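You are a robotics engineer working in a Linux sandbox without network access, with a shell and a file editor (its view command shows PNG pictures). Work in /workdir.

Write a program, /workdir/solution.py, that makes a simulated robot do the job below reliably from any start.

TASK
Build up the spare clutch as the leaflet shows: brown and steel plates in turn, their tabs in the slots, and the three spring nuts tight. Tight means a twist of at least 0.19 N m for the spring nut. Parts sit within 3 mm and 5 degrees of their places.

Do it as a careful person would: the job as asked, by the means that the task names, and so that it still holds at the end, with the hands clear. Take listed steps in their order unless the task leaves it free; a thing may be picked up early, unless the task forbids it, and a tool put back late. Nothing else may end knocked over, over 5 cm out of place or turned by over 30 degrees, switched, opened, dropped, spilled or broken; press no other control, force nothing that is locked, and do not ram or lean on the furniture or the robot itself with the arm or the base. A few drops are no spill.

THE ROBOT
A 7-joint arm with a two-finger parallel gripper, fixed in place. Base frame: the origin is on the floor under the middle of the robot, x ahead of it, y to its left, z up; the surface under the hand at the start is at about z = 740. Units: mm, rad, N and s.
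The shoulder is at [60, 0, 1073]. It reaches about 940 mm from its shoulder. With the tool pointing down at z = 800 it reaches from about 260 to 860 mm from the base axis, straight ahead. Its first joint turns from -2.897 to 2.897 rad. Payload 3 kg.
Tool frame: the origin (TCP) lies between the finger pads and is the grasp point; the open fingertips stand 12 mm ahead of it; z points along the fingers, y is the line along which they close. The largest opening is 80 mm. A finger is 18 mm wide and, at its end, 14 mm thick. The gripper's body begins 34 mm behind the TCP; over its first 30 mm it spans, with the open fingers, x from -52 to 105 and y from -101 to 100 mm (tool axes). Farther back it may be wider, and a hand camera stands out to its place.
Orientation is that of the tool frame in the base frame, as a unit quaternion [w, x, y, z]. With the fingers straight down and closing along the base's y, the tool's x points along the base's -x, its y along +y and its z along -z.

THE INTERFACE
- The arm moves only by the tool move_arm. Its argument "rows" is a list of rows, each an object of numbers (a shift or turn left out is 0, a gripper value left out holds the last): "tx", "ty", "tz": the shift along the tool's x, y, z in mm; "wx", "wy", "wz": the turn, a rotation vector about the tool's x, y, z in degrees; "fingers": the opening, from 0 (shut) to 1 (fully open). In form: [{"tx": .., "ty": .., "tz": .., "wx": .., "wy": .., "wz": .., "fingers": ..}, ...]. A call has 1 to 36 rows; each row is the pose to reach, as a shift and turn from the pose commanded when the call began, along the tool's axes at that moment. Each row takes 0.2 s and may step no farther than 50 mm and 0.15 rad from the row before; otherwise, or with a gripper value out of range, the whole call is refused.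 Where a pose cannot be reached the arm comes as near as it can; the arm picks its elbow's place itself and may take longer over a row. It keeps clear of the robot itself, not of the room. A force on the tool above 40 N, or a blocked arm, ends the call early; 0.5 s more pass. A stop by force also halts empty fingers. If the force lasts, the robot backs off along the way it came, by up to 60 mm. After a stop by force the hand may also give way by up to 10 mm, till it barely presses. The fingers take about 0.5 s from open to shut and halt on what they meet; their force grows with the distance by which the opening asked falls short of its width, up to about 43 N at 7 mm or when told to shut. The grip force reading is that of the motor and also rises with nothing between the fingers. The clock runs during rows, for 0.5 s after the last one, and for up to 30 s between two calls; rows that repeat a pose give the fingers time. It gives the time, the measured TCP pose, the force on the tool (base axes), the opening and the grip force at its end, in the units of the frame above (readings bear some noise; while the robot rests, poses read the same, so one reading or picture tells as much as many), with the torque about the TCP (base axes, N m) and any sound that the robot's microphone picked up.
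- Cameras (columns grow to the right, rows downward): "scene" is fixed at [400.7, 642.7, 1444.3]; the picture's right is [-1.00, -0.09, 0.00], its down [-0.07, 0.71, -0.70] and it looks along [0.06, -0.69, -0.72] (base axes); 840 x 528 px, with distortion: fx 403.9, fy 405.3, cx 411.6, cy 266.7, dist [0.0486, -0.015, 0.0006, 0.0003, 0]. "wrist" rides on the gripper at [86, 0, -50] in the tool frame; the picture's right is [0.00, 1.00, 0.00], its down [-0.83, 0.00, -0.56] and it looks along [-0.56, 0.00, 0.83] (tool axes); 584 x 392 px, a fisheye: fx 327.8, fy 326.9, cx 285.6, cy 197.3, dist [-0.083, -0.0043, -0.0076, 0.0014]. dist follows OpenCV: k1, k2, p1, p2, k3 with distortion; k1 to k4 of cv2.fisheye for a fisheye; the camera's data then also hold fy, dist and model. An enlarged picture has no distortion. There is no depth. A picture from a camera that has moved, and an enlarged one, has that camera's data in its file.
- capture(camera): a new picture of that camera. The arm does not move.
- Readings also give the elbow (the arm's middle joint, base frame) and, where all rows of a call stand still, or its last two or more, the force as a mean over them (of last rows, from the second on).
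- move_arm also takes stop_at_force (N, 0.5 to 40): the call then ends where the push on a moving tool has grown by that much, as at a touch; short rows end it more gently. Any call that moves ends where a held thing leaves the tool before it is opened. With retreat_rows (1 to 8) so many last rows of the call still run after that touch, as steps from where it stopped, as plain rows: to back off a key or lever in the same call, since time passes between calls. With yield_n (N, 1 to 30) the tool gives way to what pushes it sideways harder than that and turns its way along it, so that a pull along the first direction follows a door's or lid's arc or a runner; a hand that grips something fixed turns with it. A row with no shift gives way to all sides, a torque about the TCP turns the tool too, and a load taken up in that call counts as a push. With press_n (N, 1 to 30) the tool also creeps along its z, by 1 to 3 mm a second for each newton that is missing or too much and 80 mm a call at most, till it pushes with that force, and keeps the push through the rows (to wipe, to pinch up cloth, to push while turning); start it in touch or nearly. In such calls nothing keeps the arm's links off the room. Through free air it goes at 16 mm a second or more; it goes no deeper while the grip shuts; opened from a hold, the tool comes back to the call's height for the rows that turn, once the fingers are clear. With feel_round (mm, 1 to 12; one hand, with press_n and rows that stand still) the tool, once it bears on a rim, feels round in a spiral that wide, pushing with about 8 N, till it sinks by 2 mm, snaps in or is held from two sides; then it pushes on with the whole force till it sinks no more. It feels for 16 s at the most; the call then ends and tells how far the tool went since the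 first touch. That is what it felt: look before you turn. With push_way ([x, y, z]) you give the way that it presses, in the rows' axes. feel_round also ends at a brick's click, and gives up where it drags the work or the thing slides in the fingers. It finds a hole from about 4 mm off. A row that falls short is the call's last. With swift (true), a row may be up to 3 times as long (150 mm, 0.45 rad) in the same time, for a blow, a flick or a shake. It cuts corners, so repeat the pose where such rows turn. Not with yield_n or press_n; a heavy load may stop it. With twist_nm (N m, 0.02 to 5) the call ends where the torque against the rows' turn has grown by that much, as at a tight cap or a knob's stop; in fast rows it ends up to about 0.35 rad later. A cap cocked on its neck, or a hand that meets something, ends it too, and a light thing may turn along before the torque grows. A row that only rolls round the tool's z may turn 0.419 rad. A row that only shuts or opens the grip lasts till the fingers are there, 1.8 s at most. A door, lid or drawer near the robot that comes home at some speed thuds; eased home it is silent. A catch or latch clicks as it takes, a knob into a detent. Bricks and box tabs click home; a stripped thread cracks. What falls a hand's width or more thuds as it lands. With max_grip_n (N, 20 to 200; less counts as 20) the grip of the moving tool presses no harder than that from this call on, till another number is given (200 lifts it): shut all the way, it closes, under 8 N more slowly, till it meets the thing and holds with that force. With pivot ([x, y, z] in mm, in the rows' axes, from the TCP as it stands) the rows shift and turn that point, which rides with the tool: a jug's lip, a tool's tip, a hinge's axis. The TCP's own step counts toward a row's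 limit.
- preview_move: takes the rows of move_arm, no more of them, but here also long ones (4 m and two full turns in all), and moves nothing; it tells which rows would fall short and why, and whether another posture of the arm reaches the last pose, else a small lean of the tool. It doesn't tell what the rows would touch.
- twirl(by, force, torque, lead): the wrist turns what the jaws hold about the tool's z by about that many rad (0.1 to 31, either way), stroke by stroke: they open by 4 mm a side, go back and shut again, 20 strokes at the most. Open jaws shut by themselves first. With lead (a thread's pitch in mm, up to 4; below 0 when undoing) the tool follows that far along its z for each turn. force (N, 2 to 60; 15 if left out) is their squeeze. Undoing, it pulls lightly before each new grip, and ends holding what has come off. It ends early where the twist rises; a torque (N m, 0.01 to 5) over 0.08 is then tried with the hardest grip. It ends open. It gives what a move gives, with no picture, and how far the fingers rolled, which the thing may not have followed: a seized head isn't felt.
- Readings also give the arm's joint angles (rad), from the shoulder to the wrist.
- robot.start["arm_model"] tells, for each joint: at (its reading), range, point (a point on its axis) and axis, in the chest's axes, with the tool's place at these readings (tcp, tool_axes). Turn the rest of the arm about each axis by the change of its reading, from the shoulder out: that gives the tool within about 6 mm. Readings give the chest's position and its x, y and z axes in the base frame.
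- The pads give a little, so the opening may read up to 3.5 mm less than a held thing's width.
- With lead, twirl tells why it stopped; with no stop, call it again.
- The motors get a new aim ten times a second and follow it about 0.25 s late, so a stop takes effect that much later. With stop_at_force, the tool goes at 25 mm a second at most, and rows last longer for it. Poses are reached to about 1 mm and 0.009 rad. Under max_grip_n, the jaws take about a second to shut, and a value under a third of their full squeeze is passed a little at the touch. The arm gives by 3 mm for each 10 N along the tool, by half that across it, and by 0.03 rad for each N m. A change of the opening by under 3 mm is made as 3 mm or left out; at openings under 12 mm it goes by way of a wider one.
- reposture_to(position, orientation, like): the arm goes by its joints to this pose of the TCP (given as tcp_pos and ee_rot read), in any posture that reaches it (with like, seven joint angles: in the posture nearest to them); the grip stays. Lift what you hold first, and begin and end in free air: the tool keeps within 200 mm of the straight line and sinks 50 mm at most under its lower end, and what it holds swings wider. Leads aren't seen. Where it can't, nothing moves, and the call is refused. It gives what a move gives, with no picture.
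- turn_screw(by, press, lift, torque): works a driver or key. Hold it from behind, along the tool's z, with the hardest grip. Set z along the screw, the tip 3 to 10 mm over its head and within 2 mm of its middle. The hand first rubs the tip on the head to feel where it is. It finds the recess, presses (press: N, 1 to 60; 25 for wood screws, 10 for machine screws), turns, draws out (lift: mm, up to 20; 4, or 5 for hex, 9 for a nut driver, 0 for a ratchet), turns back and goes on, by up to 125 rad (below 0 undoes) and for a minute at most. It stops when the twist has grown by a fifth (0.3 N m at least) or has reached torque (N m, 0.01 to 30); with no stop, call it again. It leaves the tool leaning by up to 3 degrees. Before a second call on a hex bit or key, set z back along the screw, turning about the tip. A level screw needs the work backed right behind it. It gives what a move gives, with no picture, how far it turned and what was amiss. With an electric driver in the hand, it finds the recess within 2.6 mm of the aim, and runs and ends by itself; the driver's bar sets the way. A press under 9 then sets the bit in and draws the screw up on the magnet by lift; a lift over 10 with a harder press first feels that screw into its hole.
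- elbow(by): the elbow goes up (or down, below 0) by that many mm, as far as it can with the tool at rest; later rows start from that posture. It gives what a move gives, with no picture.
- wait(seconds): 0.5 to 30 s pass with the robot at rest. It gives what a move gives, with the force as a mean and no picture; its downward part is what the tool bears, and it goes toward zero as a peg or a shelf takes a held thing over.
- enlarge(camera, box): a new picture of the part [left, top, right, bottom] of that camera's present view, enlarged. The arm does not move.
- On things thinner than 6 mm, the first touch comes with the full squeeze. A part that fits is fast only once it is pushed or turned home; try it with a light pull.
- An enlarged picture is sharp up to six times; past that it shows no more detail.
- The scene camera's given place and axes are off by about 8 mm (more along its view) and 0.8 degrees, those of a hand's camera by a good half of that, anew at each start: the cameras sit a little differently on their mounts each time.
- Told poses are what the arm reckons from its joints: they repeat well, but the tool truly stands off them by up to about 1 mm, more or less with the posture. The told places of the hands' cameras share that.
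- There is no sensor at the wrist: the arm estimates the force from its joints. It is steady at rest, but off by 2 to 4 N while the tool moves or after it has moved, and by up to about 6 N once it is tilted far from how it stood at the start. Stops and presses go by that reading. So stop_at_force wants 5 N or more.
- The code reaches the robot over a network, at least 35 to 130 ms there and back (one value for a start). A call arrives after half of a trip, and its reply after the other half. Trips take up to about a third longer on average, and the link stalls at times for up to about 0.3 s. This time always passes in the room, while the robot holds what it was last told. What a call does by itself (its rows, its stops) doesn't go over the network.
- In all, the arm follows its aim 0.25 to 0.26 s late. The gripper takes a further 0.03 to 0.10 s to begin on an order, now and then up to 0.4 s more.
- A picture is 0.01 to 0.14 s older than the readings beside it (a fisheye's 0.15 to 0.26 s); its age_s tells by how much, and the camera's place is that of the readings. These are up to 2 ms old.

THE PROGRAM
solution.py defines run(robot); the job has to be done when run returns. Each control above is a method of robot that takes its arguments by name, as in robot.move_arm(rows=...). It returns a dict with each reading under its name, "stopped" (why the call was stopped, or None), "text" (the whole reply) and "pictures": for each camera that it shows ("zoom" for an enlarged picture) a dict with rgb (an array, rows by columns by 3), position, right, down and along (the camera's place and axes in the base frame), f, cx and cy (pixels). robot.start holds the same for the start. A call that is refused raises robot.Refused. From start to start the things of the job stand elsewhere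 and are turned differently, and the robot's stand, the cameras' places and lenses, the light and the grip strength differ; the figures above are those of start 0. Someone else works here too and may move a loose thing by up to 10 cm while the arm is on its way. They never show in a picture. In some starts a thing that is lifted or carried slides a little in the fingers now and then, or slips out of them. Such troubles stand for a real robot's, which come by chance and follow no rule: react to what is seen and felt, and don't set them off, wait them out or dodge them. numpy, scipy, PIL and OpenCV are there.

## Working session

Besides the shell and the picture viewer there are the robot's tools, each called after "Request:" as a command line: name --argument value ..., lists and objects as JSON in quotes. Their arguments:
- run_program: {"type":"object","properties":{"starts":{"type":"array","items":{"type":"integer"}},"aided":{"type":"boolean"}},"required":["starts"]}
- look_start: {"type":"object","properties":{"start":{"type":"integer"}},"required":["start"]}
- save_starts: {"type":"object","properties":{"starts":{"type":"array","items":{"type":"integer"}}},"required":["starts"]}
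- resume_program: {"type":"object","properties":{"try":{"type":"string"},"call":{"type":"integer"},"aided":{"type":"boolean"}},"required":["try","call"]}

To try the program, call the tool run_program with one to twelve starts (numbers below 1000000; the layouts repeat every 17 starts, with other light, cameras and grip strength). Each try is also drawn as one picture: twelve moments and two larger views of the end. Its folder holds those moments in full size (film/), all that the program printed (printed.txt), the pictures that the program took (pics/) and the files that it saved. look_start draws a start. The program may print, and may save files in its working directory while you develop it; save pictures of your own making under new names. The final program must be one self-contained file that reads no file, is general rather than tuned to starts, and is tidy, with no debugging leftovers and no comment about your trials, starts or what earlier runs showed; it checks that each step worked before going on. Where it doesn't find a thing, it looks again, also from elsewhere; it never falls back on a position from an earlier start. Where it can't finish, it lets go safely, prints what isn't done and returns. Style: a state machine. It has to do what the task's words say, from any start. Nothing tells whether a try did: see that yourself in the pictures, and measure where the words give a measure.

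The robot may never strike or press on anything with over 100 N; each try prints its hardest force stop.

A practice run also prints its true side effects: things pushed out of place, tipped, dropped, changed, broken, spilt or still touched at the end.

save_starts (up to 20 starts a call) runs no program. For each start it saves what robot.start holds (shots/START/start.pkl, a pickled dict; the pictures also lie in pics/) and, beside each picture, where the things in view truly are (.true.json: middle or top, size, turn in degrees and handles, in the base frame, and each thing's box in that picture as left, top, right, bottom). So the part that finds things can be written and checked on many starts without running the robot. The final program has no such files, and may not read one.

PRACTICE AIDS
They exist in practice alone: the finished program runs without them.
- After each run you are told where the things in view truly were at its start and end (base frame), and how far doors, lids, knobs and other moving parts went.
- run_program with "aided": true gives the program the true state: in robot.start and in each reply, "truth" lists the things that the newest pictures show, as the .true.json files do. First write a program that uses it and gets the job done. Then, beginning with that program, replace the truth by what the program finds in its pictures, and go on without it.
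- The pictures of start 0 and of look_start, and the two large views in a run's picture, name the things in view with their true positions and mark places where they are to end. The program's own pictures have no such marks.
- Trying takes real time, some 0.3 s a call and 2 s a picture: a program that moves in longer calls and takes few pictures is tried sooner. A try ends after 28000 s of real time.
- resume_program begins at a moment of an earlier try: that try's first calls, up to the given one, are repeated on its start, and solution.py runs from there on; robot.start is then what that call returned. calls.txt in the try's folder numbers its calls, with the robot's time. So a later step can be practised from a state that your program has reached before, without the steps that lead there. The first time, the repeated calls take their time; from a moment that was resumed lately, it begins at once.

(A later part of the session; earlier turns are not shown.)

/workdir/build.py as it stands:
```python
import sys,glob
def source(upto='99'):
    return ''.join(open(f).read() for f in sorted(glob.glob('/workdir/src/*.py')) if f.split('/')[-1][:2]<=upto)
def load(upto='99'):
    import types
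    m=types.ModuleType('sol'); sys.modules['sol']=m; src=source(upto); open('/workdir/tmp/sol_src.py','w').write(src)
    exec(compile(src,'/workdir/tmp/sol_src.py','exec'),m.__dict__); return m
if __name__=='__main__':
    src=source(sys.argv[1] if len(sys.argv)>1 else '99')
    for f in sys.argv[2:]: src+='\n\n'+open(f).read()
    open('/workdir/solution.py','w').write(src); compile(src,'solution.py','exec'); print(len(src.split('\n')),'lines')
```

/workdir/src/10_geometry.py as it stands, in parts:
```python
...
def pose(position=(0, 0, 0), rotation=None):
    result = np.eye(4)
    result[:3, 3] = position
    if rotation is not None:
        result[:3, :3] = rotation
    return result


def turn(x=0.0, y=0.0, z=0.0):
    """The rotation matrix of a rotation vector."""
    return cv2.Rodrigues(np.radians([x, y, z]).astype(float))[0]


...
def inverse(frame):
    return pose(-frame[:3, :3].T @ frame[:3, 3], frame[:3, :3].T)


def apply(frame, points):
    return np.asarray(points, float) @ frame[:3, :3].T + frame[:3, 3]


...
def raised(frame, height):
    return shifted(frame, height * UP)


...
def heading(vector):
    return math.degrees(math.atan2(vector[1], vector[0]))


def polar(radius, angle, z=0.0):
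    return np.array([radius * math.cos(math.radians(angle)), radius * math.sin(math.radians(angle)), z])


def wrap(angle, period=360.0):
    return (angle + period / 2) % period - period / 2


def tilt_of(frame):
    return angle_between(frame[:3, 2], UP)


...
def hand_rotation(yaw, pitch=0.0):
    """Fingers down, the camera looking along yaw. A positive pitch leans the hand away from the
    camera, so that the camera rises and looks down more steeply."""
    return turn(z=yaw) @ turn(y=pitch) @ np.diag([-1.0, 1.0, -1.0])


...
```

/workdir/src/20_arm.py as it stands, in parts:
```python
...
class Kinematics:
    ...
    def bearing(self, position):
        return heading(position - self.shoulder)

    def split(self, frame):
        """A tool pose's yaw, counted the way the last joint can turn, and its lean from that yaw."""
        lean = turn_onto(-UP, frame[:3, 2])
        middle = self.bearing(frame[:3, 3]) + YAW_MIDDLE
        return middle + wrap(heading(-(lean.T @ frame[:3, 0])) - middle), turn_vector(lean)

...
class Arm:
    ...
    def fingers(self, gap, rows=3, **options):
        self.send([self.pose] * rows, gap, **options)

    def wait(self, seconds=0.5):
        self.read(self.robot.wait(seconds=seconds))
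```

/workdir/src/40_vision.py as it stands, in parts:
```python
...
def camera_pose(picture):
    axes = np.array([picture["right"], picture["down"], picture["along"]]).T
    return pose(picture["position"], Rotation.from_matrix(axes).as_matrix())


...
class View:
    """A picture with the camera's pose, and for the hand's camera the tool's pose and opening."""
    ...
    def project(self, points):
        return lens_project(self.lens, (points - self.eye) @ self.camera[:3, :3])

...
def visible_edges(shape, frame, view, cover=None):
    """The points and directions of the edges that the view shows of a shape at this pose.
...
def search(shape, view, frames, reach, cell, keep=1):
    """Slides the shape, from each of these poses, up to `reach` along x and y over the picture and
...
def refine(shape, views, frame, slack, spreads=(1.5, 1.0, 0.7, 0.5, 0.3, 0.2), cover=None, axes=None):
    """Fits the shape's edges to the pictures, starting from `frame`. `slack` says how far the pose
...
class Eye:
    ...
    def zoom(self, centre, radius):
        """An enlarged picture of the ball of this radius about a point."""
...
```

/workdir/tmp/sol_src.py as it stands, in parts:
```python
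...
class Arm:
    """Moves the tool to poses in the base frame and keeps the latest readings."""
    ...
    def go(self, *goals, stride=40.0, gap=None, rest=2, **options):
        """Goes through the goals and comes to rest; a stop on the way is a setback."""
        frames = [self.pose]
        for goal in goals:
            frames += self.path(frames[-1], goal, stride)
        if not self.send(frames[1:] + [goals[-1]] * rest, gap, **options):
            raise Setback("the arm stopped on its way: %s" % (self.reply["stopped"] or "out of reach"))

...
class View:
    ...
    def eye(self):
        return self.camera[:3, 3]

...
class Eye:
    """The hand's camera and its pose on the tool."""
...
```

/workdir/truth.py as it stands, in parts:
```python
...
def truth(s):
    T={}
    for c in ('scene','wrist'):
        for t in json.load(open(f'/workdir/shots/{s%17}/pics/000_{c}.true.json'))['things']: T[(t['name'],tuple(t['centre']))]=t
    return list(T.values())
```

View /workdir/start0/pics/000_scene.png

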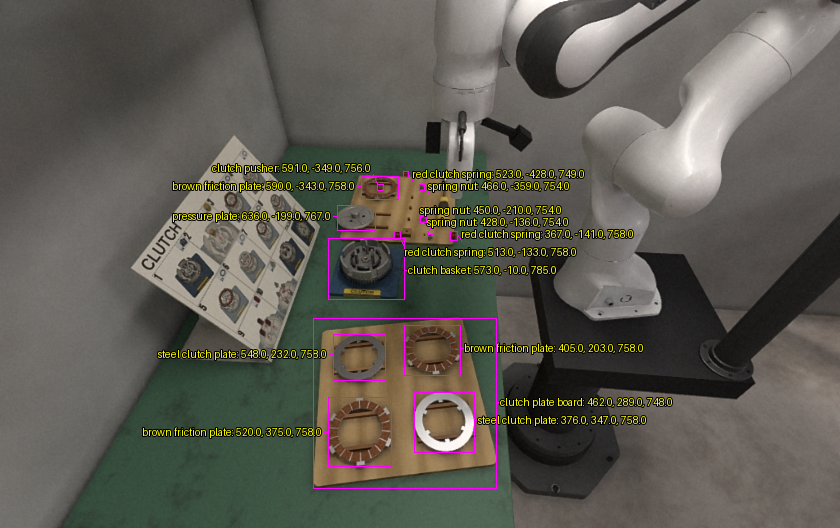

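```bash
cd /workdir; cat truth.py; cat lib_dev.py; cat mont.py; python3 -c "
from truth import truth
import json
for t in truth(0): print(json.dumps(t))
"; ls runs; cat ba.py | head -40
```

```text
import json,numpy as np
def truth(s):
    T={}
    for c in ('scene','wrist'):
        for t in json.load(open(f'/workdir/shots/{s%17}/pics/000_{c}.true.json'))['things']: T[(t['name'],tuple(t['centre']))]=t
    return list(T.values())
import numpy as np, cv2, pickle, math
from scipy.spatial.transform import Rotation as Rot
def quat2R(q):
    return Rot.from_quat([q[1],q[2],q[3],q[0]]).as_matrix()
class Arm:
    def __init__(s,robot):
        s.r=robot; s.last=robot.start
        s.p=np.array(robot.start['tcp_pos'],float); s.R=quat2R(robot.start['ee_rot'])
    def rows_to(s,p,R,step=45,rstep=0.14,f=None):
        d=s.R.T@(np.array(p,float)-s.p); w=Rot.from_matrix(s.R.T@R).as_rotvec()
        n=max(1,int(math.ceil(max(np.linalg.norm(d)/step,np.linalg.norm(w)/rstep))))
        rows=[]
        for i in range(1,n+1):
            a=d*i/n; b=np.degrees(w*i/n)
            row=dict(tx=a[0],ty=a[1],tz=a[2],wx=b[0],wy=b[1],wz=b[2])
            if f is not None: row['fingers']=f
            rows.append({k:float(v) for k,v in row.items()})
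        return rows
    def go(s,p,R=None,f=None,**kw):
        R=s.R if R is None else R
        s.p=np.array(s.last['tcp_pos']); s.R=quat2R(s.last['ee_rot'])
        rows=s.rows_to(p,R,f=f)
        s.last=s.r.move_arm(rows=rows,**kw)
        s.p=np.array(p,float); s.R=R
        return s.last
def down(yaw,pitch=0):
    R0=np.array([[-1,0,0],[0,1,0],[0,0,-1]],float)
    return Rot.from_euler('z',yaw,degrees=True).as_matrix()@Rot.from_euler('y',pitch,degrees=True).as_matrix()@R0
CAMP=np.array([86,0,-50.])
def fish_project(pic,P):
    R=np.array([pic['right'],pic['down'],pic['along']],float)
    q=(np.atleast_2d(P)-np.array(pic['position']))@R.T
    r=np.hypot(q[:,0],q[:,1]); th=np.arctan2(r,q[:,2]); k=pic['dist']
    d=th*(1+k[0]*th**2+k[1]*th**4+k[2]*th**6+k[3]*th**8)/np.maximum(r,1e-9)
    return np.c_[pic['cx']+pic['f']*q[:,0]*d,pic['cy']+pic['fy']*q[:,1]*d]
def cam_now(a):
    p0=a.r.start['pictures']['wrist']; R0=quat2R(a.r.start['ee_rot']); t0=np.array(a.r.start['tcp_pos'])
    R=quat2R(a.last['ee_rot']); t=np.array(a.last['tcp_pos'])
    c=dict(p0); c['position']=t+R@R0.T@(p0['position']-t0)
    for k in ('right','down','along'): c[k]=R@R0.T@p0[k]
    return c
def zoom(a,P,rad):
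    c=cam_now(a); P=np.array(P,float)
    uv=fish_project(c,P)[0]; h=c['f']*rad/np.linalg.norm(P-c['position'])
    box=[max(0,uv[0]-h),max(0,uv[1]-h),min(583,uv[0]+h),min(391,uv[1]+h)]
    return a.r.enlarge(camera='wrist',box=[int(round(v)) for v in box])['pictures']['zoom']
def look(a,P,dist,yaw,pitch,f=None):
    R=down(yaw,pitch); al=R@np.array([-.56,0,.83]); al/=np.linalg.norm(al)
    a.go(np.array(P)-al*dist-R@CAMP,R,f=f)
    a.last=a.r.wait(seconds=0.5)
class Log:
    def __init__(s,robot):
        s._r=robot; s.start=robot.start; s.Refused=robot.Refused; s.L=[]
    def __getattr__(s,n):
        f=getattr(s._r,n)
        def g(**kw):
            r=f(**kw); s.L.append((n,kw,r)); return r
        return g
    def save(s):
        pickle.dump((s.start,s.L),open('log.pkl','wb'))
import sys,cv2,numpy as np,glob
def mont(fs,out,cols=3,size=584,gain=True):
    ims=[]
    for f in fs:
        im=cv2.imread(f) if isinstance(f,str) else f
        s=size/max(im.shape[:2]); im=cv2.resize(im,None,fx=s,fy=s,interpolation=cv2.INTER_AREA if s<1 else cv2.INTER_CUBIC)
        if gain: im=np.clip(im*min(2.5,235/max(1,np.percentile(im,99.5))),0,255).astype(np.uint8)
        c=np.zeros((size,size,3),np.uint8); c[:im.shape[0],:im.shape[1]]=im[:size,:size]
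        if isinstance(f,str): cv2.putText(c,f.split('/')[-1][:-4],(5,18),0,0.55,(0,255,255),1)
        ims.append(c)
    while len(ims)%cols: ims.append(np.zeros_like(ims[0]))
    cv2.imwrite(out,np.vstack([np.hstack(ims[i:i+cols]) for i in range(0,len(ims),cols)]))
if __name__=='__main__':
    mont(sys.argv[3:],'tmp/m.png',int(sys.argv[1]),int(sys.argv[2]))
{"name": "clutch basket", "centre": [573.0, -10.0, 785.0], "size": [160.0, 160.0, 90.0], "yaw": -180.0, "tilt": 0, "foot_top_z": [740.0, 830.0], "box": [168, 161, 284, 265]}
{"name": "brown friction plate", "centre": [405.0, 203.0, 758.0], "size": [115.0, 106.0, 3.0], "yaw": -79.0, "tilt": 0, "foot_top_z": [757.0, 760.0], "box": [343, 57, 437, 149]}
{"name": "steel clutch plate", "centre": [376.0, 347.0, 758.0], "size": [104.0, 104.0, 2.0], "yaw": -79.0, "tilt": 0, "foot_top_z": [757.0, 759.0], "box": [446, 52, 516, 137]}
{"name": "brown friction plate", "centre": [520.0, 375.0, 758.0], "size": [115.0, 106.0, 3.0], "yaw": -79.0, "tilt": 0, "foot_top_z": [757.0, 760.0], "box": [446, 149, 505, 214]}
{"name": "steel clutch plate", "centre": [548.0, 232.0, 758.0], "size": [104.0, 104.0, 2.0], "yaw": -79.0, "tilt": 0, "foot_top_z": [757.0, 759.0], "box": [361, 167, 428, 229]}
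{"name": "brown friction plate", "centre": [590.0, -343.0, 758.0], "size": [115.0, 106.0, 3.0], "yaw": -90.0, "tilt": 0, "foot_top_z": [757.0, 760.0], "box": [42, 196, 85, 244]}
{"name": "clutch pusher", "centre": [591.0, -349.0, 756.0], "size": [16.0, 16.0, 15.0], "yaw": -95.0, "tilt": 180, "foot_top_z": [749.0, 764.0], "box": [56, 214, 65, 224]}
{"name": "pressure plate", "centre": [636.0, -199.0, 767.0], "size": [103.0, 103.0, 20.0], "yaw": 97.0, "tilt": 0, "foot_top_z": [757.0, 777.0], "box": [102, 219, 156, 267]}
{"name": "red clutch spring", "centre": [367.0, -141.0, 758.0], "size": [15.0, 15.0, 18.0], "yaw": 73.0, "tilt": 0, "foot_top_z": [749.0, 767.0], "box": [111, 78, 128, 94]}
{"name": "red clutch spring", "centre": [513.0, -133.0, 758.0], "size": [15.0, 15.0, 18.0], "yaw": -79.0, "tilt": 0, "foot_top_z": [749.0, 767.0], "box": [136, 174, 149, 189]}
{"name": "red clutch spring", "centre": [523.0, -428.0, 749.0], "size": [15.0, 15.0, 18.0], "yaw": 24.0, "tilt": 0, "foot_top_z": [740.0, 758.0], "box": [22, 183, 30, 193]}
{"name": "spring nut", "centre": [428.0, -136.0, 754.0], "size": [17.0, 17.0, 11.0], "yaw": -56.0, "tilt": 0, "foot_top_z": [749.0, 760.0], "box": [125, 118, 138, 132]}
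{"name": "spring nut", "centre": [466.0, -359.0, 754.0], "size": [17.0, 17.0, 11.0], "yaw": 66.0, "tilt": 0, "foot_top_z": [749.0, 760.0], "box": [33, 155, 41, 166]}
{"name": "spring nut", "centre": [450.0, -210.0, 754.0], "size": [17.0, 17.0, 11.0], "yaw": 104.0, "tilt": 0, "foot_top_z": [749.0, 760.0], "box": [88, 138, 98, 150]}
{"name": "clutch plate board", "centre": [462.0, 289.0, 748.0], "size": [300.0, 300.0, 17.0], "yaw": -79.0, "tilt": 0, "foot_top_z": [740.0, 757.0], "box": [318, 6, 535, 243]}
002_start0
003_start8
004_start0
005_start0
006_start0
007_start0
007_start4
008_start0
import pickle,numpy as np,cv2,sys
from lib_dev import *
from scipy.optimize import least_squares
np.set_printoptions(precision=4,suppress=True,linewidth=200)
def load(path):
    st,L=pickle.load(open(path,'rb')); V=[]
    for n,kw,r in L:
        if 'tcp_pos' in r: last=r
        if n=='enlarge':
            w=dict(r['pictures']['zoom']); w['tR']=quat2R(last['ee_rot']); w['tp']=np.array(last['tcp_pos']); w['gap']=last['finger_gap']
            M=np.array([w['right'],w['down'],w['along']]).T; u,_,vt=np.linalg.svd(M); w['R']=u@vt; V.append(w)
    return V
def rays(w,uv): 
    d=np.c_[(uv[:,0]-w['cx'])/w['f'],(uv[:,1]-w['cy'])/w['f'],np.ones(len(uv))]; return d/np.linalg.norm(d,axis=1)[:,None]
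def matches(V):
    sift=cv2.SIFT_create(contrastThreshold=0.01); F=[]
    for w in V:
        # rectify on plane z=750
        g=cv2.cvtColor(w['rgb'],cv2.COLOR_RGB2GRAY)
        c=w['R']@rays(w,np.array([[292,292.]]))[0]; c=w['position']+c*(760-w['position'][2])/c[2]
        K=np.array([[w['f'],0,w['cx']],[0,w['f'],w['cy']],[0,0,1]]); s=0.3
        A=np.array([[0,s,c[0]-400*s-w['position'][0]],[s,0,c[1]-400*s-w['position'][1]],[0,0,755-w['position'][2]]])
        H=K@w['R'].T@A
        r=cv2.warpPerspective(g,H,(800,800),flags=cv2.INTER_LINEAR|cv2.WARP_INVERSE_MAP); m=cv2.erode(cv2.warpPerspective(g*0+255,H,(800,800),flags=cv2.WARP_INVERSE_MAP),np.ones((15,15)))
        k,d=sift.detectAndCompute(r,m); p=np.array([q.pt for q in k])-0.25
        F.append((cv2.perspectiveTransform(p[None],H)[0],d))
    M=[]
    for i in range(len(V)):
        for j in range(i):
            mm=cv2.BFMatcher().knnMatch(F[i][1],F[j][1],k=2)
            mm=[a for a,b in mm if a.distance<0.7*b.distance]
            if len(mm)>3: M.append((i,j,rays(V[i],F[i][0][[m.queryIdx for m in mm]]),rays(V[j],F[j][0][[m.trainIdx for m in mm]])))
    return M
def tri(P,m):
    i,j,a,b=m; a=a@P[i][0].T; b=b@P[j][0].T; t=P[j][1]-P[i][1]; c=(a*b).sum(1); ta=a@t; tb=b@t
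    u=(ta-c*tb)/(1-c*c); v=(c*ta-tb)/(1-c*c); A=P[i][1]+a*u[:,None]; B=P[j][1]+b*v[:,None]; return (A+B)/2,np.linalg.norm(A-B,axis=1)
def filt(P,M,tol):
    o=[]
    for m in M:
        X,e=tri(P,m); k=(e<tol)&(X[:,2]>715)&(X[:,2]<850)
```

```bash
cd /workdir; mkdir -p exp; cat > exp/common.py <<'EOF'
import pickle
class Log:
    def __init__(s,robot):
        s._r=robot; s.start=robot.start; s.Refused=robot.Refused; s.L=[]
    def __getattr__(s,n):
        f=getattr(s._r,n)
        def g(**kw):
            r=f(**kw); s.L.append((n,kw,r)); return r
        return g
    def save(s):
        pickle.dump((s.start,s.L),open('log.pkl','wb'))
np.set_printoptions(precision=2,suppress=True,linewidth=200)
def show_truth(reply,names):
    for t in reply.get('truth',{}).get('things',[]) if isinstance(reply.get('truth'),dict) else reply.get('truth',[]):
        if any(n in t['name'] for n in names): print('   ',t['name'],t['centre'],t['yaw'],t['tilt'],t['foot_top_z'])
def state(arm,tag):
    print(tag,'pos',arm.position,'gap',arm.gap,'grip',arm.reply['grasp_force'],'F',arm.force,'T',arm.reply['torque'],'t',arm.reply['time'],arm.reply['stopped'])
EOF
cat > exp/e1.py <<'EOF'
def run(robot):
    robot=Log(robot); arm=Arm(robot); eye=Eye(robot,arm)
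    B=pose((572.85,-10.2,784.3),turn(z=0.07))
    def snap(p,r,names=()):
        arm.wait(0.5); eye.zoom(np.array(p,float),r); 
        if names:
            rep=robot.capture(camera='wrist'); show_truth(rep,names)
    def ring(c,yaw,thick,side,bdir):
        # side: direction from ring centre to grip point
        c=np.array(c,float)
        g=c+polar(44.65,side); 
        hy=side-90
        mid=arm.kinematics.bearing(g)+45
        if abs(wrap(hy-mid))>90: hy+=180
        G=pose((g[0],g[1],757-3+12),hand_rotation(hy))
        arm.go(raised(G,100),gap=30); arm.go(raised(G,15)); arm.go(G,stride=8); state(arm,'at')
        arm.fingers(0); state(arm,'shut')
        ringpose=pose((c[0],c[1],757),turn(z=side))
        held=inverse(arm.pose)@ringpose
        arm.go(raised(G,20),stride=8); arm.go(raised(G,110)); state(arm,'lifted')
        snap(apply(arm.pose@held,(0,0,0)),70)
        best=None
        for d in bdir:
            T=B@pose((0,0,19+3+1),turn(z=d))@inverse(held)
            y,_=arm.kinematics.split(T); cost=abs(y-arm.kinematics.bearing(T[:3,3])-45)
            if best is None or cost<best[0]: best=(cost,T)
        T=best[1]
        arm.go(raised(T,70)); arm.go(raised(T,10),stride=15); arm.go(T,stride=3); state(arm,'down')
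        snap(B[:3,3]+(0,0,15),75)
        arm.fingers(24); state(arm,'open')
        arm.go(raised(T,80),stride=20)
        snap(B[:3,3]+(0,0,10),75,('friction','steel'))
    ring((405,203),-79,3,-79+90,(90,210,330))
    ring((548,232),-79,2,-79+90,(90,210,330))
    ring((520,375),-79,3,-79-90,(90,210,330))
    ring((376,347),-79,2,-79-90,(90,210,330))
    robot.save()
EOF
python3 build.py 40 exp/common.py exp/e1.py
```

```text
757 lines
```

Request:
run_program --starts '[0]' --aided true

```text
start 0: the program crashed; ended at 0 s after 0 calls; force stops 0; side effects: none; picture: runs/009_start0/film.png
truly, at the start (base frame, mm): clutch basket middle [573.0, -10.0, 785.0], turned -180.0 degrees; brown friction plate middle [405.0, 203.0, 758.0], turned -79.0 degrees; steel clutch plate middle [376.0, 347.0, 758.0], turned -79.0 degrees; brown friction plate middle [520.0, 375.0, 758.0], turned -79.0 degrees; steel clutch plate middle [548.0, 232.0, 758.0], turned -79.0 degrees; brown friction plate middle [590.0, -343.0, 758.0], turned -90.0 degrees; clutch pusher middle [591.0, -349.0, 756.0], turned -95.0 degrees; pressure plate middle [636.0, -199.0, 767.0], turned 97.0 degrees; red clutch spring middle [367.0, -141.0, 758.0], turned 73.0 degrees; red clutch spring middle [513.0, -133.0, 758.0], turned -79.0 degrees; red clutch spring middle [523.0, -428.0, 749.0], turned 24.0 degrees; spring nut middle [428.0, -136.0, 754.0], turned -56.0 degrees; spring nut middle [466.0, -359.0, 754.0], turned 66.0 degrees; spring nut middle [450.0, -210.0, 754.0], turned 104.0 degrees; clutch plate board middle [462.0, 289.0, 748.0], turned -79.0 degrees
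truly, at the end (base frame, mm): clutch basket middle [573.0, -10.0, 785.0], turned -180.0 degrees; brown friction plate middle [405.0, 203.0, 758.0], turned -79.0 degrees; steel clutch plate middle [376.0, 347.0, 758.0], turned -79.0 degrees; brown friction plate middle [520.0, 375.0, 758.0], turned -79.0 degrees; steel clutch plate middle [548.0, 232.0, 758.0], turned -79.0 degrees; brown friction plate middle [590.0, -343.0, 758.0], turned -90.0 degrees; clutch pusher middle [591.0, -349.0, 756.0], turned -95.0 degrees; pressure plate middle [636.0, -199.0, 767.0], turned 97.0 degrees; red clutch spring middle [367.0, -141.0, 758.0], turned 73.0 degrees; red clutch spring middle [513.0, -133.0, 758.0], turned -79.0 degrees; red clutch spring middle [523.0, -428.0, 749.0], turned 24.0 degrees; spring nut middle [428.0, -136.0, 754.0], turned -56.0 degrees; spring nut middle [466.0, -359.0, 754.0], turned 66.0 degrees; spring nut middle [450.0, -210.0, 754.0], turned 104.0 degrees; clutch plate board middle [462.0, 289.0, 748.0], turned -79.0 degrees
Traceback (most recent call last):
  File "solution.py", line 752, in run
    ring((405,203),-79,3,-79+90,(90,210,330))
    ~~~~^^^^^^^^^^^^^^^^^^^^^^^^^^^^^^^^^^^^^
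  File "solution.py", line 730, in ring
    g=c+polar(44.65,side);
      ~^~~~~~~~~~~~~~~~~~
ValueError: operands could not be broadcast together with shapes (2,) (3,)
```

```bash
cd /workdir; sed -i 's/c=np.array(c,float)$/c=np.array([*c,0.])/' exp/e1.py; python3 build.py 40 exp/common.py exp/e1.py
```

```text
757 lines
```

Request:
run_program --starts '[0]' --aided true

```text
start 0: the program ran to its end; ended at 106 s after 72 calls; force stops 0; side effects: none; picture: runs/010_start0/film.png
truly, at the start (base frame, mm): clutch basket middle [573.0, -10.0, 785.0], turned -180.0 degrees; brown friction plate middle [405.0, 203.0, 758.0], turned -79.0 degrees; steel clutch plate middle [376.0, 347.0, 758.0], turned -79.0 degrees; brown friction plate middle [520.0, 375.0, 758.0], turned -79.0 degrees; steel clutch plate middle [548.0, 232.0, 758.0], turned -79.0 degrees; brown friction plate middle [590.0, -343.0, 758.0], turned -90.0 degrees; clutch pusher middle [591.0, -349.0, 756.0], turned -95.0 degrees; pressure plate middle [636.0, -199.0, 767.0], turned 97.0 degrees; red clutch spring middle [367.0, -141.0, 758.0], turned 73.0 degrees; red clutch spring middle [513.0, -133.0, 758.0], turned -79.0 degrees; red clutch spring middle [523.0, -428.0, 749.0], turned 24.0 degrees; spring nut middle [428.0, -136.0, 754.0], turned -56.0 degrees; spring nut middle [466.0, -359.0, 754.0], turned 66.0 degrees; spring nut middle [450.0, -210.0, 754.0], turned 104.0 degrees; clutch plate board middle [462.0, 289.0, 748.0], turned -79.0 degrees
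truly, at the end (base frame, mm): clutch basket middle [573.0, -10.0, 785.0], turned -180.0 degrees; brown friction plate middle [572.0, -10.0, 785.0], turned -120.0 degrees; steel clutch plate middle [572.0, -10.0, 797.0], turned -174.0 degrees; brown friction plate middle [572.0, -10.0, 790.0], turned -180.0 degrees; steel clutch plate middle [572.0, -10.0, 788.0], turned -120.0 degrees; brown friction plate middle [590.0, -343.0, 758.0], turned -90.0 degrees; clutch pusher middle [591.0, -349.0, 756.0], turned -95.0 degrees; pressure plate middle [636.0, -199.0, 767.0], turned 97.0 degrees; red clutch spring middle [367.0, -141.0, 758.0], turned 73.0 degrees; red clutch spring middle [513.0, -133.0, 758.0], turned -79.0 degrees; spring nut middle [428.0, -136.0, 754.0], turned -56.0 degrees; spring nut middle [466.0, -359.0, 754.0], turned 66.0 degrees; spring nut middle [450.0, -210.0, 754.0], turned 104.0 degrees; clutch leaflet middle [822.0, 43.0, 873.0], turned -89.0 degrees; clutch plate board middle [462.0, 289.0, 748.0], turned -79.0 degrees; clutch spring board middle [515.0, -268.0, 750.0], turned -90.0 degrees
 None
shut pos [592.  240.4 766. ] gap 14.7 grip 42.7 F [ 0.82 -0.42  0.55] T [0.01, 0.04, 0.0] t 33.9 None
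lifted pos [592.  240.7 875.4] gap 14.7 grip 43.1 F [-0.03 -1.08  0.61] T [0.0, 0.08, 0.01] t 37.5 None
down pos [611.8 -33.1 816.6] gap 14.7 grip 43.0 F [-0.33 -0.18  0.54] T [-0.13, -0.06, 0.06] t 45.3 None
open pos [611.8 -33.1 816.6] gap 24.6 grip 0.1 F [-0.34 -0.19  0.96] T [-0.12, -0.04, 0.07] t 47.9 None
    brown friction plate [572.0, -10.0, 785.0] -120.0 0 [784.0, 787.0]
    steel clutch plate [376.0, 347.0, 758.0] -79.0 0 [757.0, 759.0]
    brown friction plate [520.0, 375.0, 758.0] -79.0 0 [757.0, 760.0]
    steel clutch plate [572.0, -10.0, 788.0] -120.0 0 [787.0, 789.0]
    brown friction plate [590.0, -343.0, 758.0] -90.0 0 [757.0, 760.0]
at pos [476.3 366.1 766.3] gap 29.4 grip 0.1 F [ 0.02 -0.02  1.55] T [-0.13, -0.06, 0.02] t 57.9 None
shut pos [476.1 366.5 766.6] gap 13.8 grip 42.9 F [ 0.32 -0.39  1.91] T [-0.1, 0.06, 0.11] t 59.3 None
lifted pos [476.4 365.4 876.3] gap 13.8 grip 43.5 F [-0.45  0.42  0.44] T [0.06, 0.01, -0.04] t 62.9 None
down pos [573.   34.3 816.9] gap 13.4 grip 43.1 F [ 0.3  -1.13  0.53] T [0.12, -0.11, 0.16] t 72.0 None
open pos [573.   34.3 816.9] gap 23.7 grip 0.0 F [ 0.32 -1.12  0.6 ] T [0.04, 0.03, 0.14] t 74.6 None
    brown friction plate [572.0, -10.0, 785.0] -120.0 0 [784.0, 787.0]
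    steel clutch plate [376.0, 347.0, 758.0] -79.0 0 [757.0, 759.0]
    brown friction plate [573.0, -10.0, 805.0] 177.0 0 [803.0, 806.0]
    steel clutch plate [572.0, -10.0, 788.0] -120.0 0 [787.0, 789.0]
    brown friction plate [590.0, -343.0, 758.0] -90.0 0 [757.0, 760.0]
at pos [332.2 338.9 765.5] gap 29.4 grip 0.0 F [1.19 0.01 0.3 ] T [0.03, 0.06, -0.04] t 85.5 None
shut pos [332.2 338.8 765.5] gap 14.4 grip 43.1 F [ 1.06 -0.21  0.36] T [0.0, 0.1, -0.04] t 86.8 None
lifted pos [331.8 339.2 875.8] gap 14.4 grip 43.3 F [ 0.86 -0.96 -0.68] T [0.1, 0.22, -0.09] t 90.4 None
down pos [573.1  35.1 818.8] gap 14.4 grip 42.8 F [-1.47 -0.8   6.08] T [0.15, -0.05, 0.0] t 99.6 None
open pos [573.1  35.2 818.9] gap 24.6 grip 0.0 F [-0.42 -1.21  1.36] T [0.08, -0.14, -0.08] t 102.4 None
    brown friction plate [572.0, -10.0, 785.0] -120.0 0 [784.0, 787.0]
    steel clutch plate [572.0, -10.0, 797.0] -174.0 0 [796.0, 798.0]
    brown friction plate [572.0, -10.0, 790.0] -180.0 0 [789.0, 792.0]
    steel clutch plate [572.0, -10.0, 788.0] -120.0 0 [787.0, 789.0]
    brown friction plate [590.0, -343.0, 758.0] -90.0 0 [757.0, 760.0]
```

```bash
cd /workdir; head -12 runs/010_start0/printed.txt; ls runs/010_start0/pics; python3 mont.py 4 400 runs/010_start0/pics/*zoom.png
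```

```text
at pos [449.1 211.2 765.9] gap 30.1 grip 0.0 F [-0.11 -1.03  0.68] T [0.05, -0.09, 0.15] t 7.4 None
shut pos [449.1 211.2 766. ] gap 14.1 grip 42.9 F [ 0.22 -0.73  0.48] T [-0.01, 0.0, 0.11] t 8.8 None
lifted pos [448.3 211.  876.3] gap 14.1 grip 42.9 F [ 0.45 -0.03  0.33] T [-0.01, 0.06, 0.14] t 12.3 None
down pos [611.5 -33.4 816.1] gap 14.1 grip 43.3 F [ 0.54 -1.28  2.22] T [0.18, 0.12, 0.12] t 20.3 None
open pos [611.5 -33.4 816.1] gap 24.0 grip 0.0 F [ 0.01 -1.33  2.39] T [0.16, -0.07, 0.14] t 22.9 None
    brown friction plate [572.0, -10.0, 785.0] -120.0 0 [784.0, 787.0]
    steel clutch plate [376.0, 347.0, 758.0] -79.0 0 [757.0, 759.0]
    brown friction plate [520.0, 375.0, 758.0] -79.0 0 [757.0, 760.0]
    steel clutch plate [548.0, 232.0, 758.0] -79.0 0 [757.0, 759.0]
    brown friction plate [590.0, -343.0, 758.0] -90.0 0 [757.0, 760.0]
at pos [591.9 240.4 766. ] gap 30.1 grip 0.0 F [ 0.6  -0.6   1.16] T [0.07, -0.04, -0.01] t 32.3 None
shut pos [592.  240.4 766. ] gap 14.7 grip 42.7 F [ 0.82 -0.42  0.55] T [0.01, 0.04, 0.0] t 33.9 None
000_scene.json
000_scene.png
000_wrist.json
000_wrist.png
010_zoom.json
010_zoom.png
016_zoom.json
016_zoom.png
021_zoom.json
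021_zoom.png
022_wrist.json
022_wrist.png
032_zoom.json
032_zoom.png
038_zoom.json
038_zoom.png
043_zoom.json
043_zoom.png
044_wrist.json
044_wrist.png
054_zoom.json
054_zoom.png
061_zoom.json
061_zoom.png
065_zoom.json
065_zoom.png
066_wrist.json
066_wrist.png
076_zoom.json
076_zoom.png
083_zoom.json
083_zoom.png
087_zoom.json
087_zoom.png
088_wrist.json
088_wrist.png
```

View /workdir/tmp/m.png

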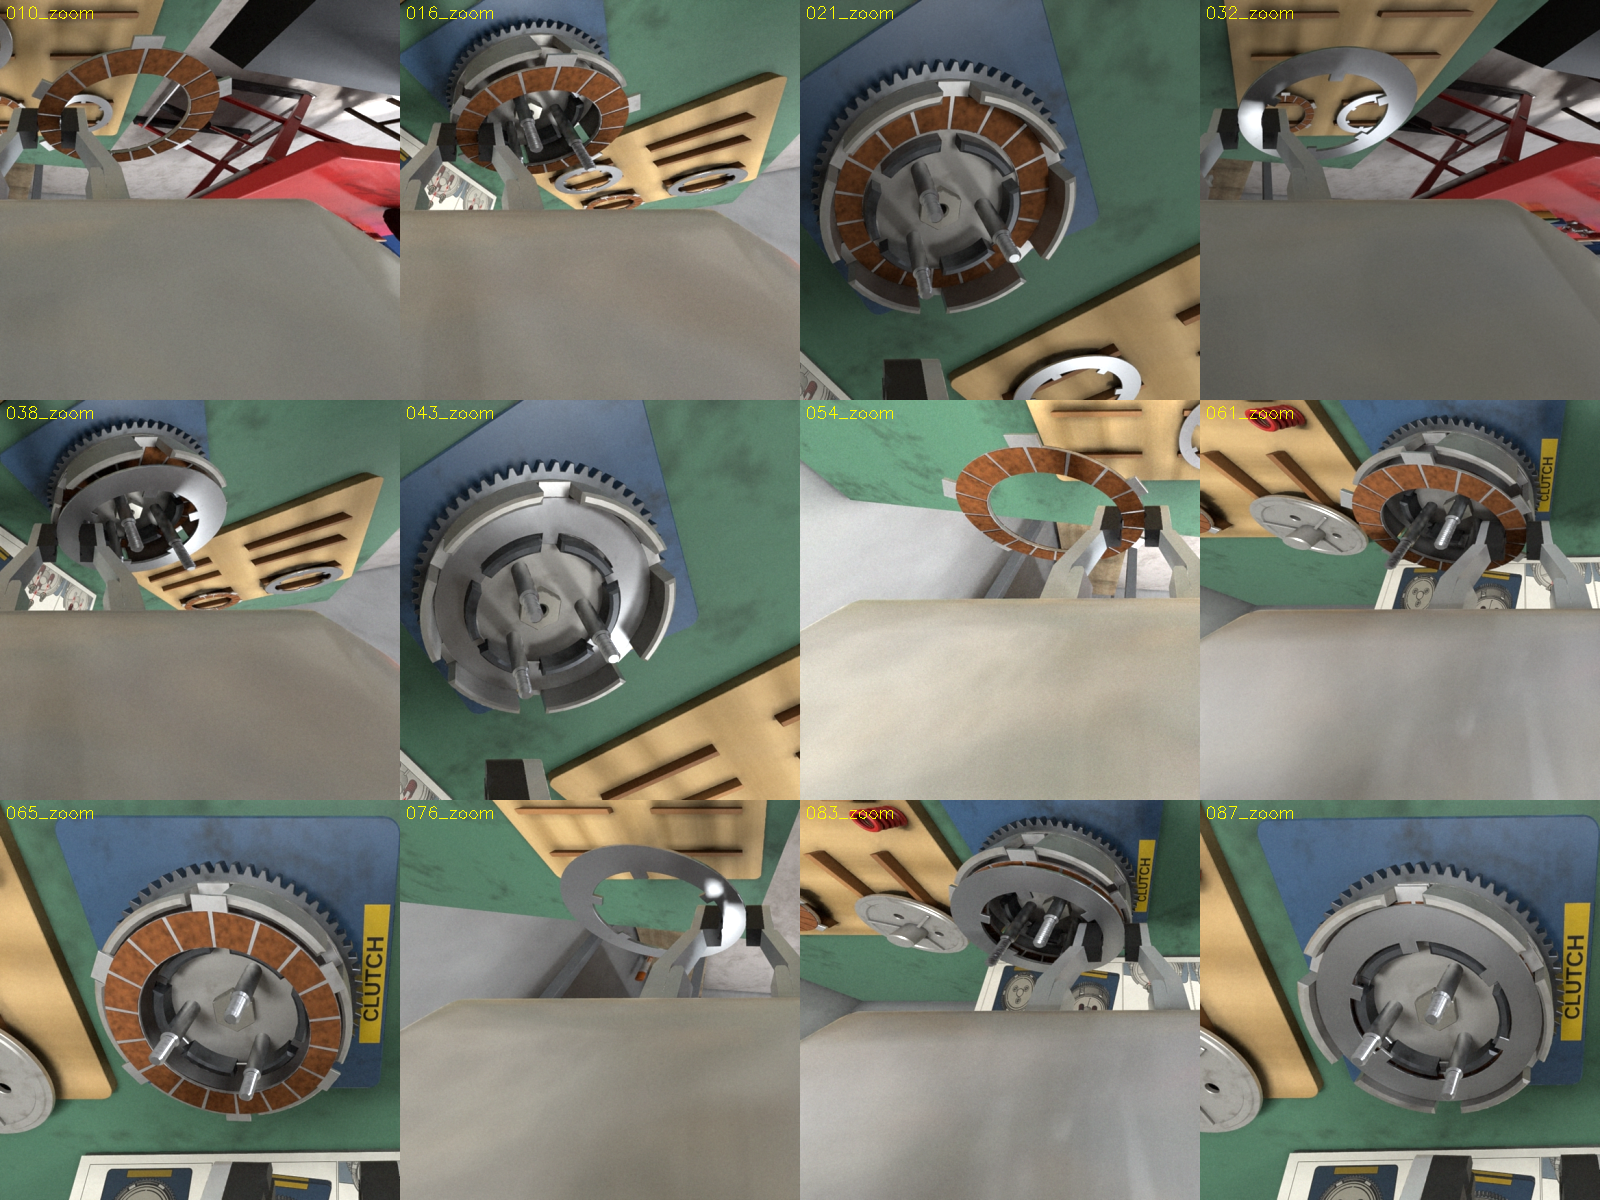

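```bash
cd /workdir; cat > dev.py <<'EOF'
import pickle,numpy as np,cv2,time,build
from scipy.spatial.transform import Rotation
from mont import mont
from truth import truth
np.set_printoptions(precision=2,suppress=True,linewidth=200)
S=build.load()
def toolpose(r):
    w,x,y,z=r['ee_rot']; return S.pose(r['tcp_pos'],Rotation.from_quat([x,y,z,w]).as_matrix())
def views_of(path,mount=None,kinds=('zoom',)):
    st,L=pickle.load(open(path,'rb')); last=st; V=[]
    if mount is None: mount=S.inverse(toolpose(st))@S.camera_pose(st['pictures']['wrist'])
    for n,kw,r in L:
        if isinstance(r,dict) and 'tcp_pos' in r: last=r
        if n in('enlarge','capture'):
            for k,p in r['pictures'].items():
                if k in kinds:
                    T=toolpose(last); V.append(S.View(p,T@mount,T,last['finger_gap']))
    return st,V,mount
def bgr(v): 
    im=v.rgb[...,::-1]; return np.ascontiguousarray(np.clip(im*min(2.5,235/max(1,np.percentile(im,99.5))),0,255).astype(np.uint8))
def draw(v,items,scale=1,cover=None):
    im=cv2.resize(bgr(v),None,fx=scale,fy=scale,interpolation=cv2.INTER_CUBIC)
    for k,(shape,frame) in enumerate(items):
        p,d=S.visible_edges(shape,frame,v,cover)
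        for q in (v.project(p)+0.5)*scale-0.5:
            cv2.circle(im,(int(q[0]*8),int(q[1]*8)),7,[(0,255,255),(255,0,255),(0,255,0),(255,255,0)][k%4],-1,cv2.LINE_AA,3)
    return im
def fmt(F): return '%s tilt %.2f yaw %.2f'%(F[:3,3],S.tilt_of(F),S.heading(F[:3,0]))
EOF
cat > t1.py <<'EOF'
from dev import *
for s,B in ((0,(572.85,-10.2,784.3,0.07)),(4,(504.9,526.3,783.8,44.4))):
    st,V,mount=views_of(f'runs/007_start{s}/log.pkl')
    print(mount)
    for v in V[:16]:
        t=time.time()
        c=np.array(B[:3])+(12,-9,0)
        fr=[S.pose(c,S.turn(z=y)) for y in range(0,120,3)]
        f=S.search(S.BASKET,v,fr,30,0.8,keep=40)
        t1=time.time()
        F,q=S.refine(S.BASKET,[v],f[0][1],[5,5,5,1,1,3])
        alt=[a for a,b in f if abs(S.wrap(S.heading(b[:3,0])-S.heading(f[0][1][:3,0]),120))>40][0]
        print('%.3f alt %.3f'%(f[0][0],alt),fmt(f[0][1]),'->',fmt(F),'q %.2f'%q,'%.2f %.2f'%(t1-t,time.time()-t1))
EOF
python3 t1.py
```

```text
[[  0.    -0.83  -0.56  87.  ]
 [  1.     0.    -0.     0.23]
 [  0.    -0.56   0.83 -50.9 ]
 [  0.     0.     0.     1.  ]]
0.510 alt 0.418 [570.45 -16.   784.3 ] tilt 0.00 yaw 0.00 -> [572.57 -16.53 782.85] tilt 0.34 yaw 0.37 q 0.71 0.67 0.06
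0.461 alt 0.409 [566.45 -12.8  784.3 ] tilt 0.00 yaw 0.00 -> [568.01 -13.87 782.89] tilt 0.29 yaw 0.30 q 0.72 0.65 0.06
0.496 alt 0.430 [565.65  -7.2  784.3 ] tilt 0.00 yaw 0.00 -> [566.72  -8.83 782.87] tilt 0.30 yaw 0.46 q 0.76 0.67 0.06
0.496 alt 0.456 [566.45 -12.8  784.3 ] tilt 0.00 yaw 0.00 -> [567.57 -13.48 783.13] tilt 0.11 yaw 0.44 q 0.75 0.65 0.06
0.556 alt 0.496 [570.45 -16.   784.3 ] tilt 0.00 yaw 0.00 -> [571.54 -16.24 783.54] tilt 0.27 yaw 0.48 q 0.75 0.66 0.07
0.499 alt 0.414 [569.65 -16.   784.3 ] tilt 0.00 yaw 0.00 -> [572.9  -16.6  782.88] tilt 0.45 yaw 0.28 q 0.63 0.66 0.06
0.479 alt 0.424 [576.05 -15.2  784.3 ] tilt 0.00 yaw 0.00 -> [577.43 -14.55 782.99] tilt 0.35 yaw 0.45 q 0.70 0.67 0.06
0.516 alt 0.452 [578.45  -9.6  784.3 ] tilt 0.00 yaw 0.00 -> [579.06  -9.51 783.06] tilt 0.32 yaw 0.49 q 0.74 0.68 0.06
0.560 alt 0.471 [576.05 -14.4  784.3 ] tilt 0.00 yaw 0.00 -> [577.12 -14.65 783.01] tilt 0.29 yaw 0.51 q 0.76 0.69 0.07
0.507 alt 0.415 [571.25 -16.   784.3 ] tilt 0.00 yaw 0.00 -> [572.49 -16.5  783.18] tilt 0.30 yaw 0.49 q 0.69 0.75 0.07
0.495 alt 0.409 [570.45 -16.   784.3 ] tilt 0.00 yaw 0.00 -> [572.3  -16.32 782.96] tilt 0.33 yaw 0.46 q 0.71 0.73 0.07
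0.522 alt 0.442 [570.45 -16.   784.3 ] tilt 0.00 yaw 0.00 -> [571.89 -16.45 783.12] tilt 0.17 yaw 0.51 q 0.74 0.72 0.07
0.513 alt 0.425 [571.25 -16.   784.3 ] tilt 0.00 yaw 0.00 -> [572.86 -16.22 783.27] tilt 0.34 yaw 0.42 q 0.71 0.71 0.06
0.495 alt 0.447 [570.45 -16.8  784.3 ] tilt 0.00 yaw 0.00 -> [572.01 -16.73 782.66] tilt 0.32 yaw 0.46 q 0.73 0.71 0.06
0.527 alt 0.437 [571.25 -16.8  784.3 ] tilt 0.00 yaw 0.00 -> [572.55 -16.84 782.93] tilt 0.33 yaw 0.51 q 0.74 0.72 0.07
0.533 alt 0.429 [570.45 -16.   784.3 ] tilt 0.00 yaw 0.00 -> [572.63 -16.58 782.94] tilt 0.30 yaw 0.49 q 0.70 0.73 0.07
[[  0.    -0.83  -0.56  86.2 ]
 [  1.     0.    -0.    -1.7 ]
 [  0.    -0.56   0.83 -51.3 ]
 [  0.     0.     0.     1.  ]]
0.468 alt 0.420 [501.7 522.1 783.8] tilt 0.00 yaw 45.00 -> [502.4  521.62 784.45] tilt 0.31 yaw 44.82 q 0.68 0.74 0.08
0.492 alt 0.437 [498.5 526.1 783.8] tilt 0.00 yaw 45.00 -> [499.44 525.27 784.2 ] tilt 0.38 yaw 44.77 q 0.72 0.76 0.08
0.577 alt 0.481 [499.3 530.9 783.8] tilt 0.00 yaw 45.00 -> [500.61 529.88 784.06] tilt 0.62 yaw 44.79 q 0.60 0.74 0.07
0.542 alt 0.467 [499.3 526.1 783.8] tilt 0.00 yaw 45.00 -> [499.94 525.39 785.96] tilt 0.34 yaw 44.75 q 0.75 0.74 0.08
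0.566 alt 0.491 [500.9 524.5 783.8] tilt 0.00 yaw 45.00 -> [501.13 523.66 786.53] tilt 0.04 yaw 44.83 q 0.76 0.73 0.07
0.399 alt 0.360 [495.3 522.9 783.8] tilt 0.00 yaw 45.00 -> [496.84 522.63 783.36] tilt 1.12 yaw 44.19 q 0.36 0.73 0.06
0.471 alt 0.419 [503.3 521.3 783.8] tilt 0.00 yaw 45.00 -> [504.45 521.07 784.23] tilt 0.37 yaw 44.74 q 0.69 0.73 0.07
0.528 alt 0.433 [508.1 522.9 783.8] tilt 0.00 yaw 45.00 -> [508.57 522.45 784.64] tilt 0.32 yaw 44.67 q 0.69 0.74 0.07
0.535 alt 0.468 [504.9 522.1 783.8] tilt 0.00 yaw 45.00 -> [504.56 521.17 786.26] tilt 0.34 yaw 44.80 q 0.75 0.74 0.08
0.489 alt 0.429 [499.3 523.7 783.8] tilt 0.00 yaw 45.00 -> [500.26 522.98 783.84] tilt 0.44 yaw 44.81 q 0.69 0.75 0.07
0.459 alt 0.403 [498.5 523.7 783.8] tilt 0.00 yaw 45.00 -> [499.25 522.9  784.3 ] tilt 1.28 yaw 44.25 q 0.39 0.73 0.07
0.481 alt 0.412 [500.1 523.7 783.8] tilt 0.00 yaw 45.00 -> [500.75 522.89 785.07] tilt 0.29 yaw 44.69 q 0.71 0.72 0.07
0.526 alt 0.456 [499.3 522.9 783.8] tilt 0.00 yaw 45.00 -> [500.49 522.61 784.09] tilt 0.44 yaw 44.63 q 0.74 0.73 0.06
0.493 alt 0.430 [498.5 522.9 783.8] tilt 0.00 yaw 45.00 -> [500.33 523.08 783.55] tilt 0.33 yaw 44.78 q 0.69 0.70 0.07
0.481 alt 0.430 [499.3 522.9 783.8] tilt 0.00 yaw 45.00 -> [500.43 522.75 783.79] tilt 0.35 yaw 44.71 q 0.71 0.72 0.07
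0.524 alt 0.432 [499.3 523.7 783.8] tilt 0.00 yaw 45.00 -> [500.76 523.09 783.98] tilt 0.37 yaw 44.71 q 0.70 0.71 0.06
```

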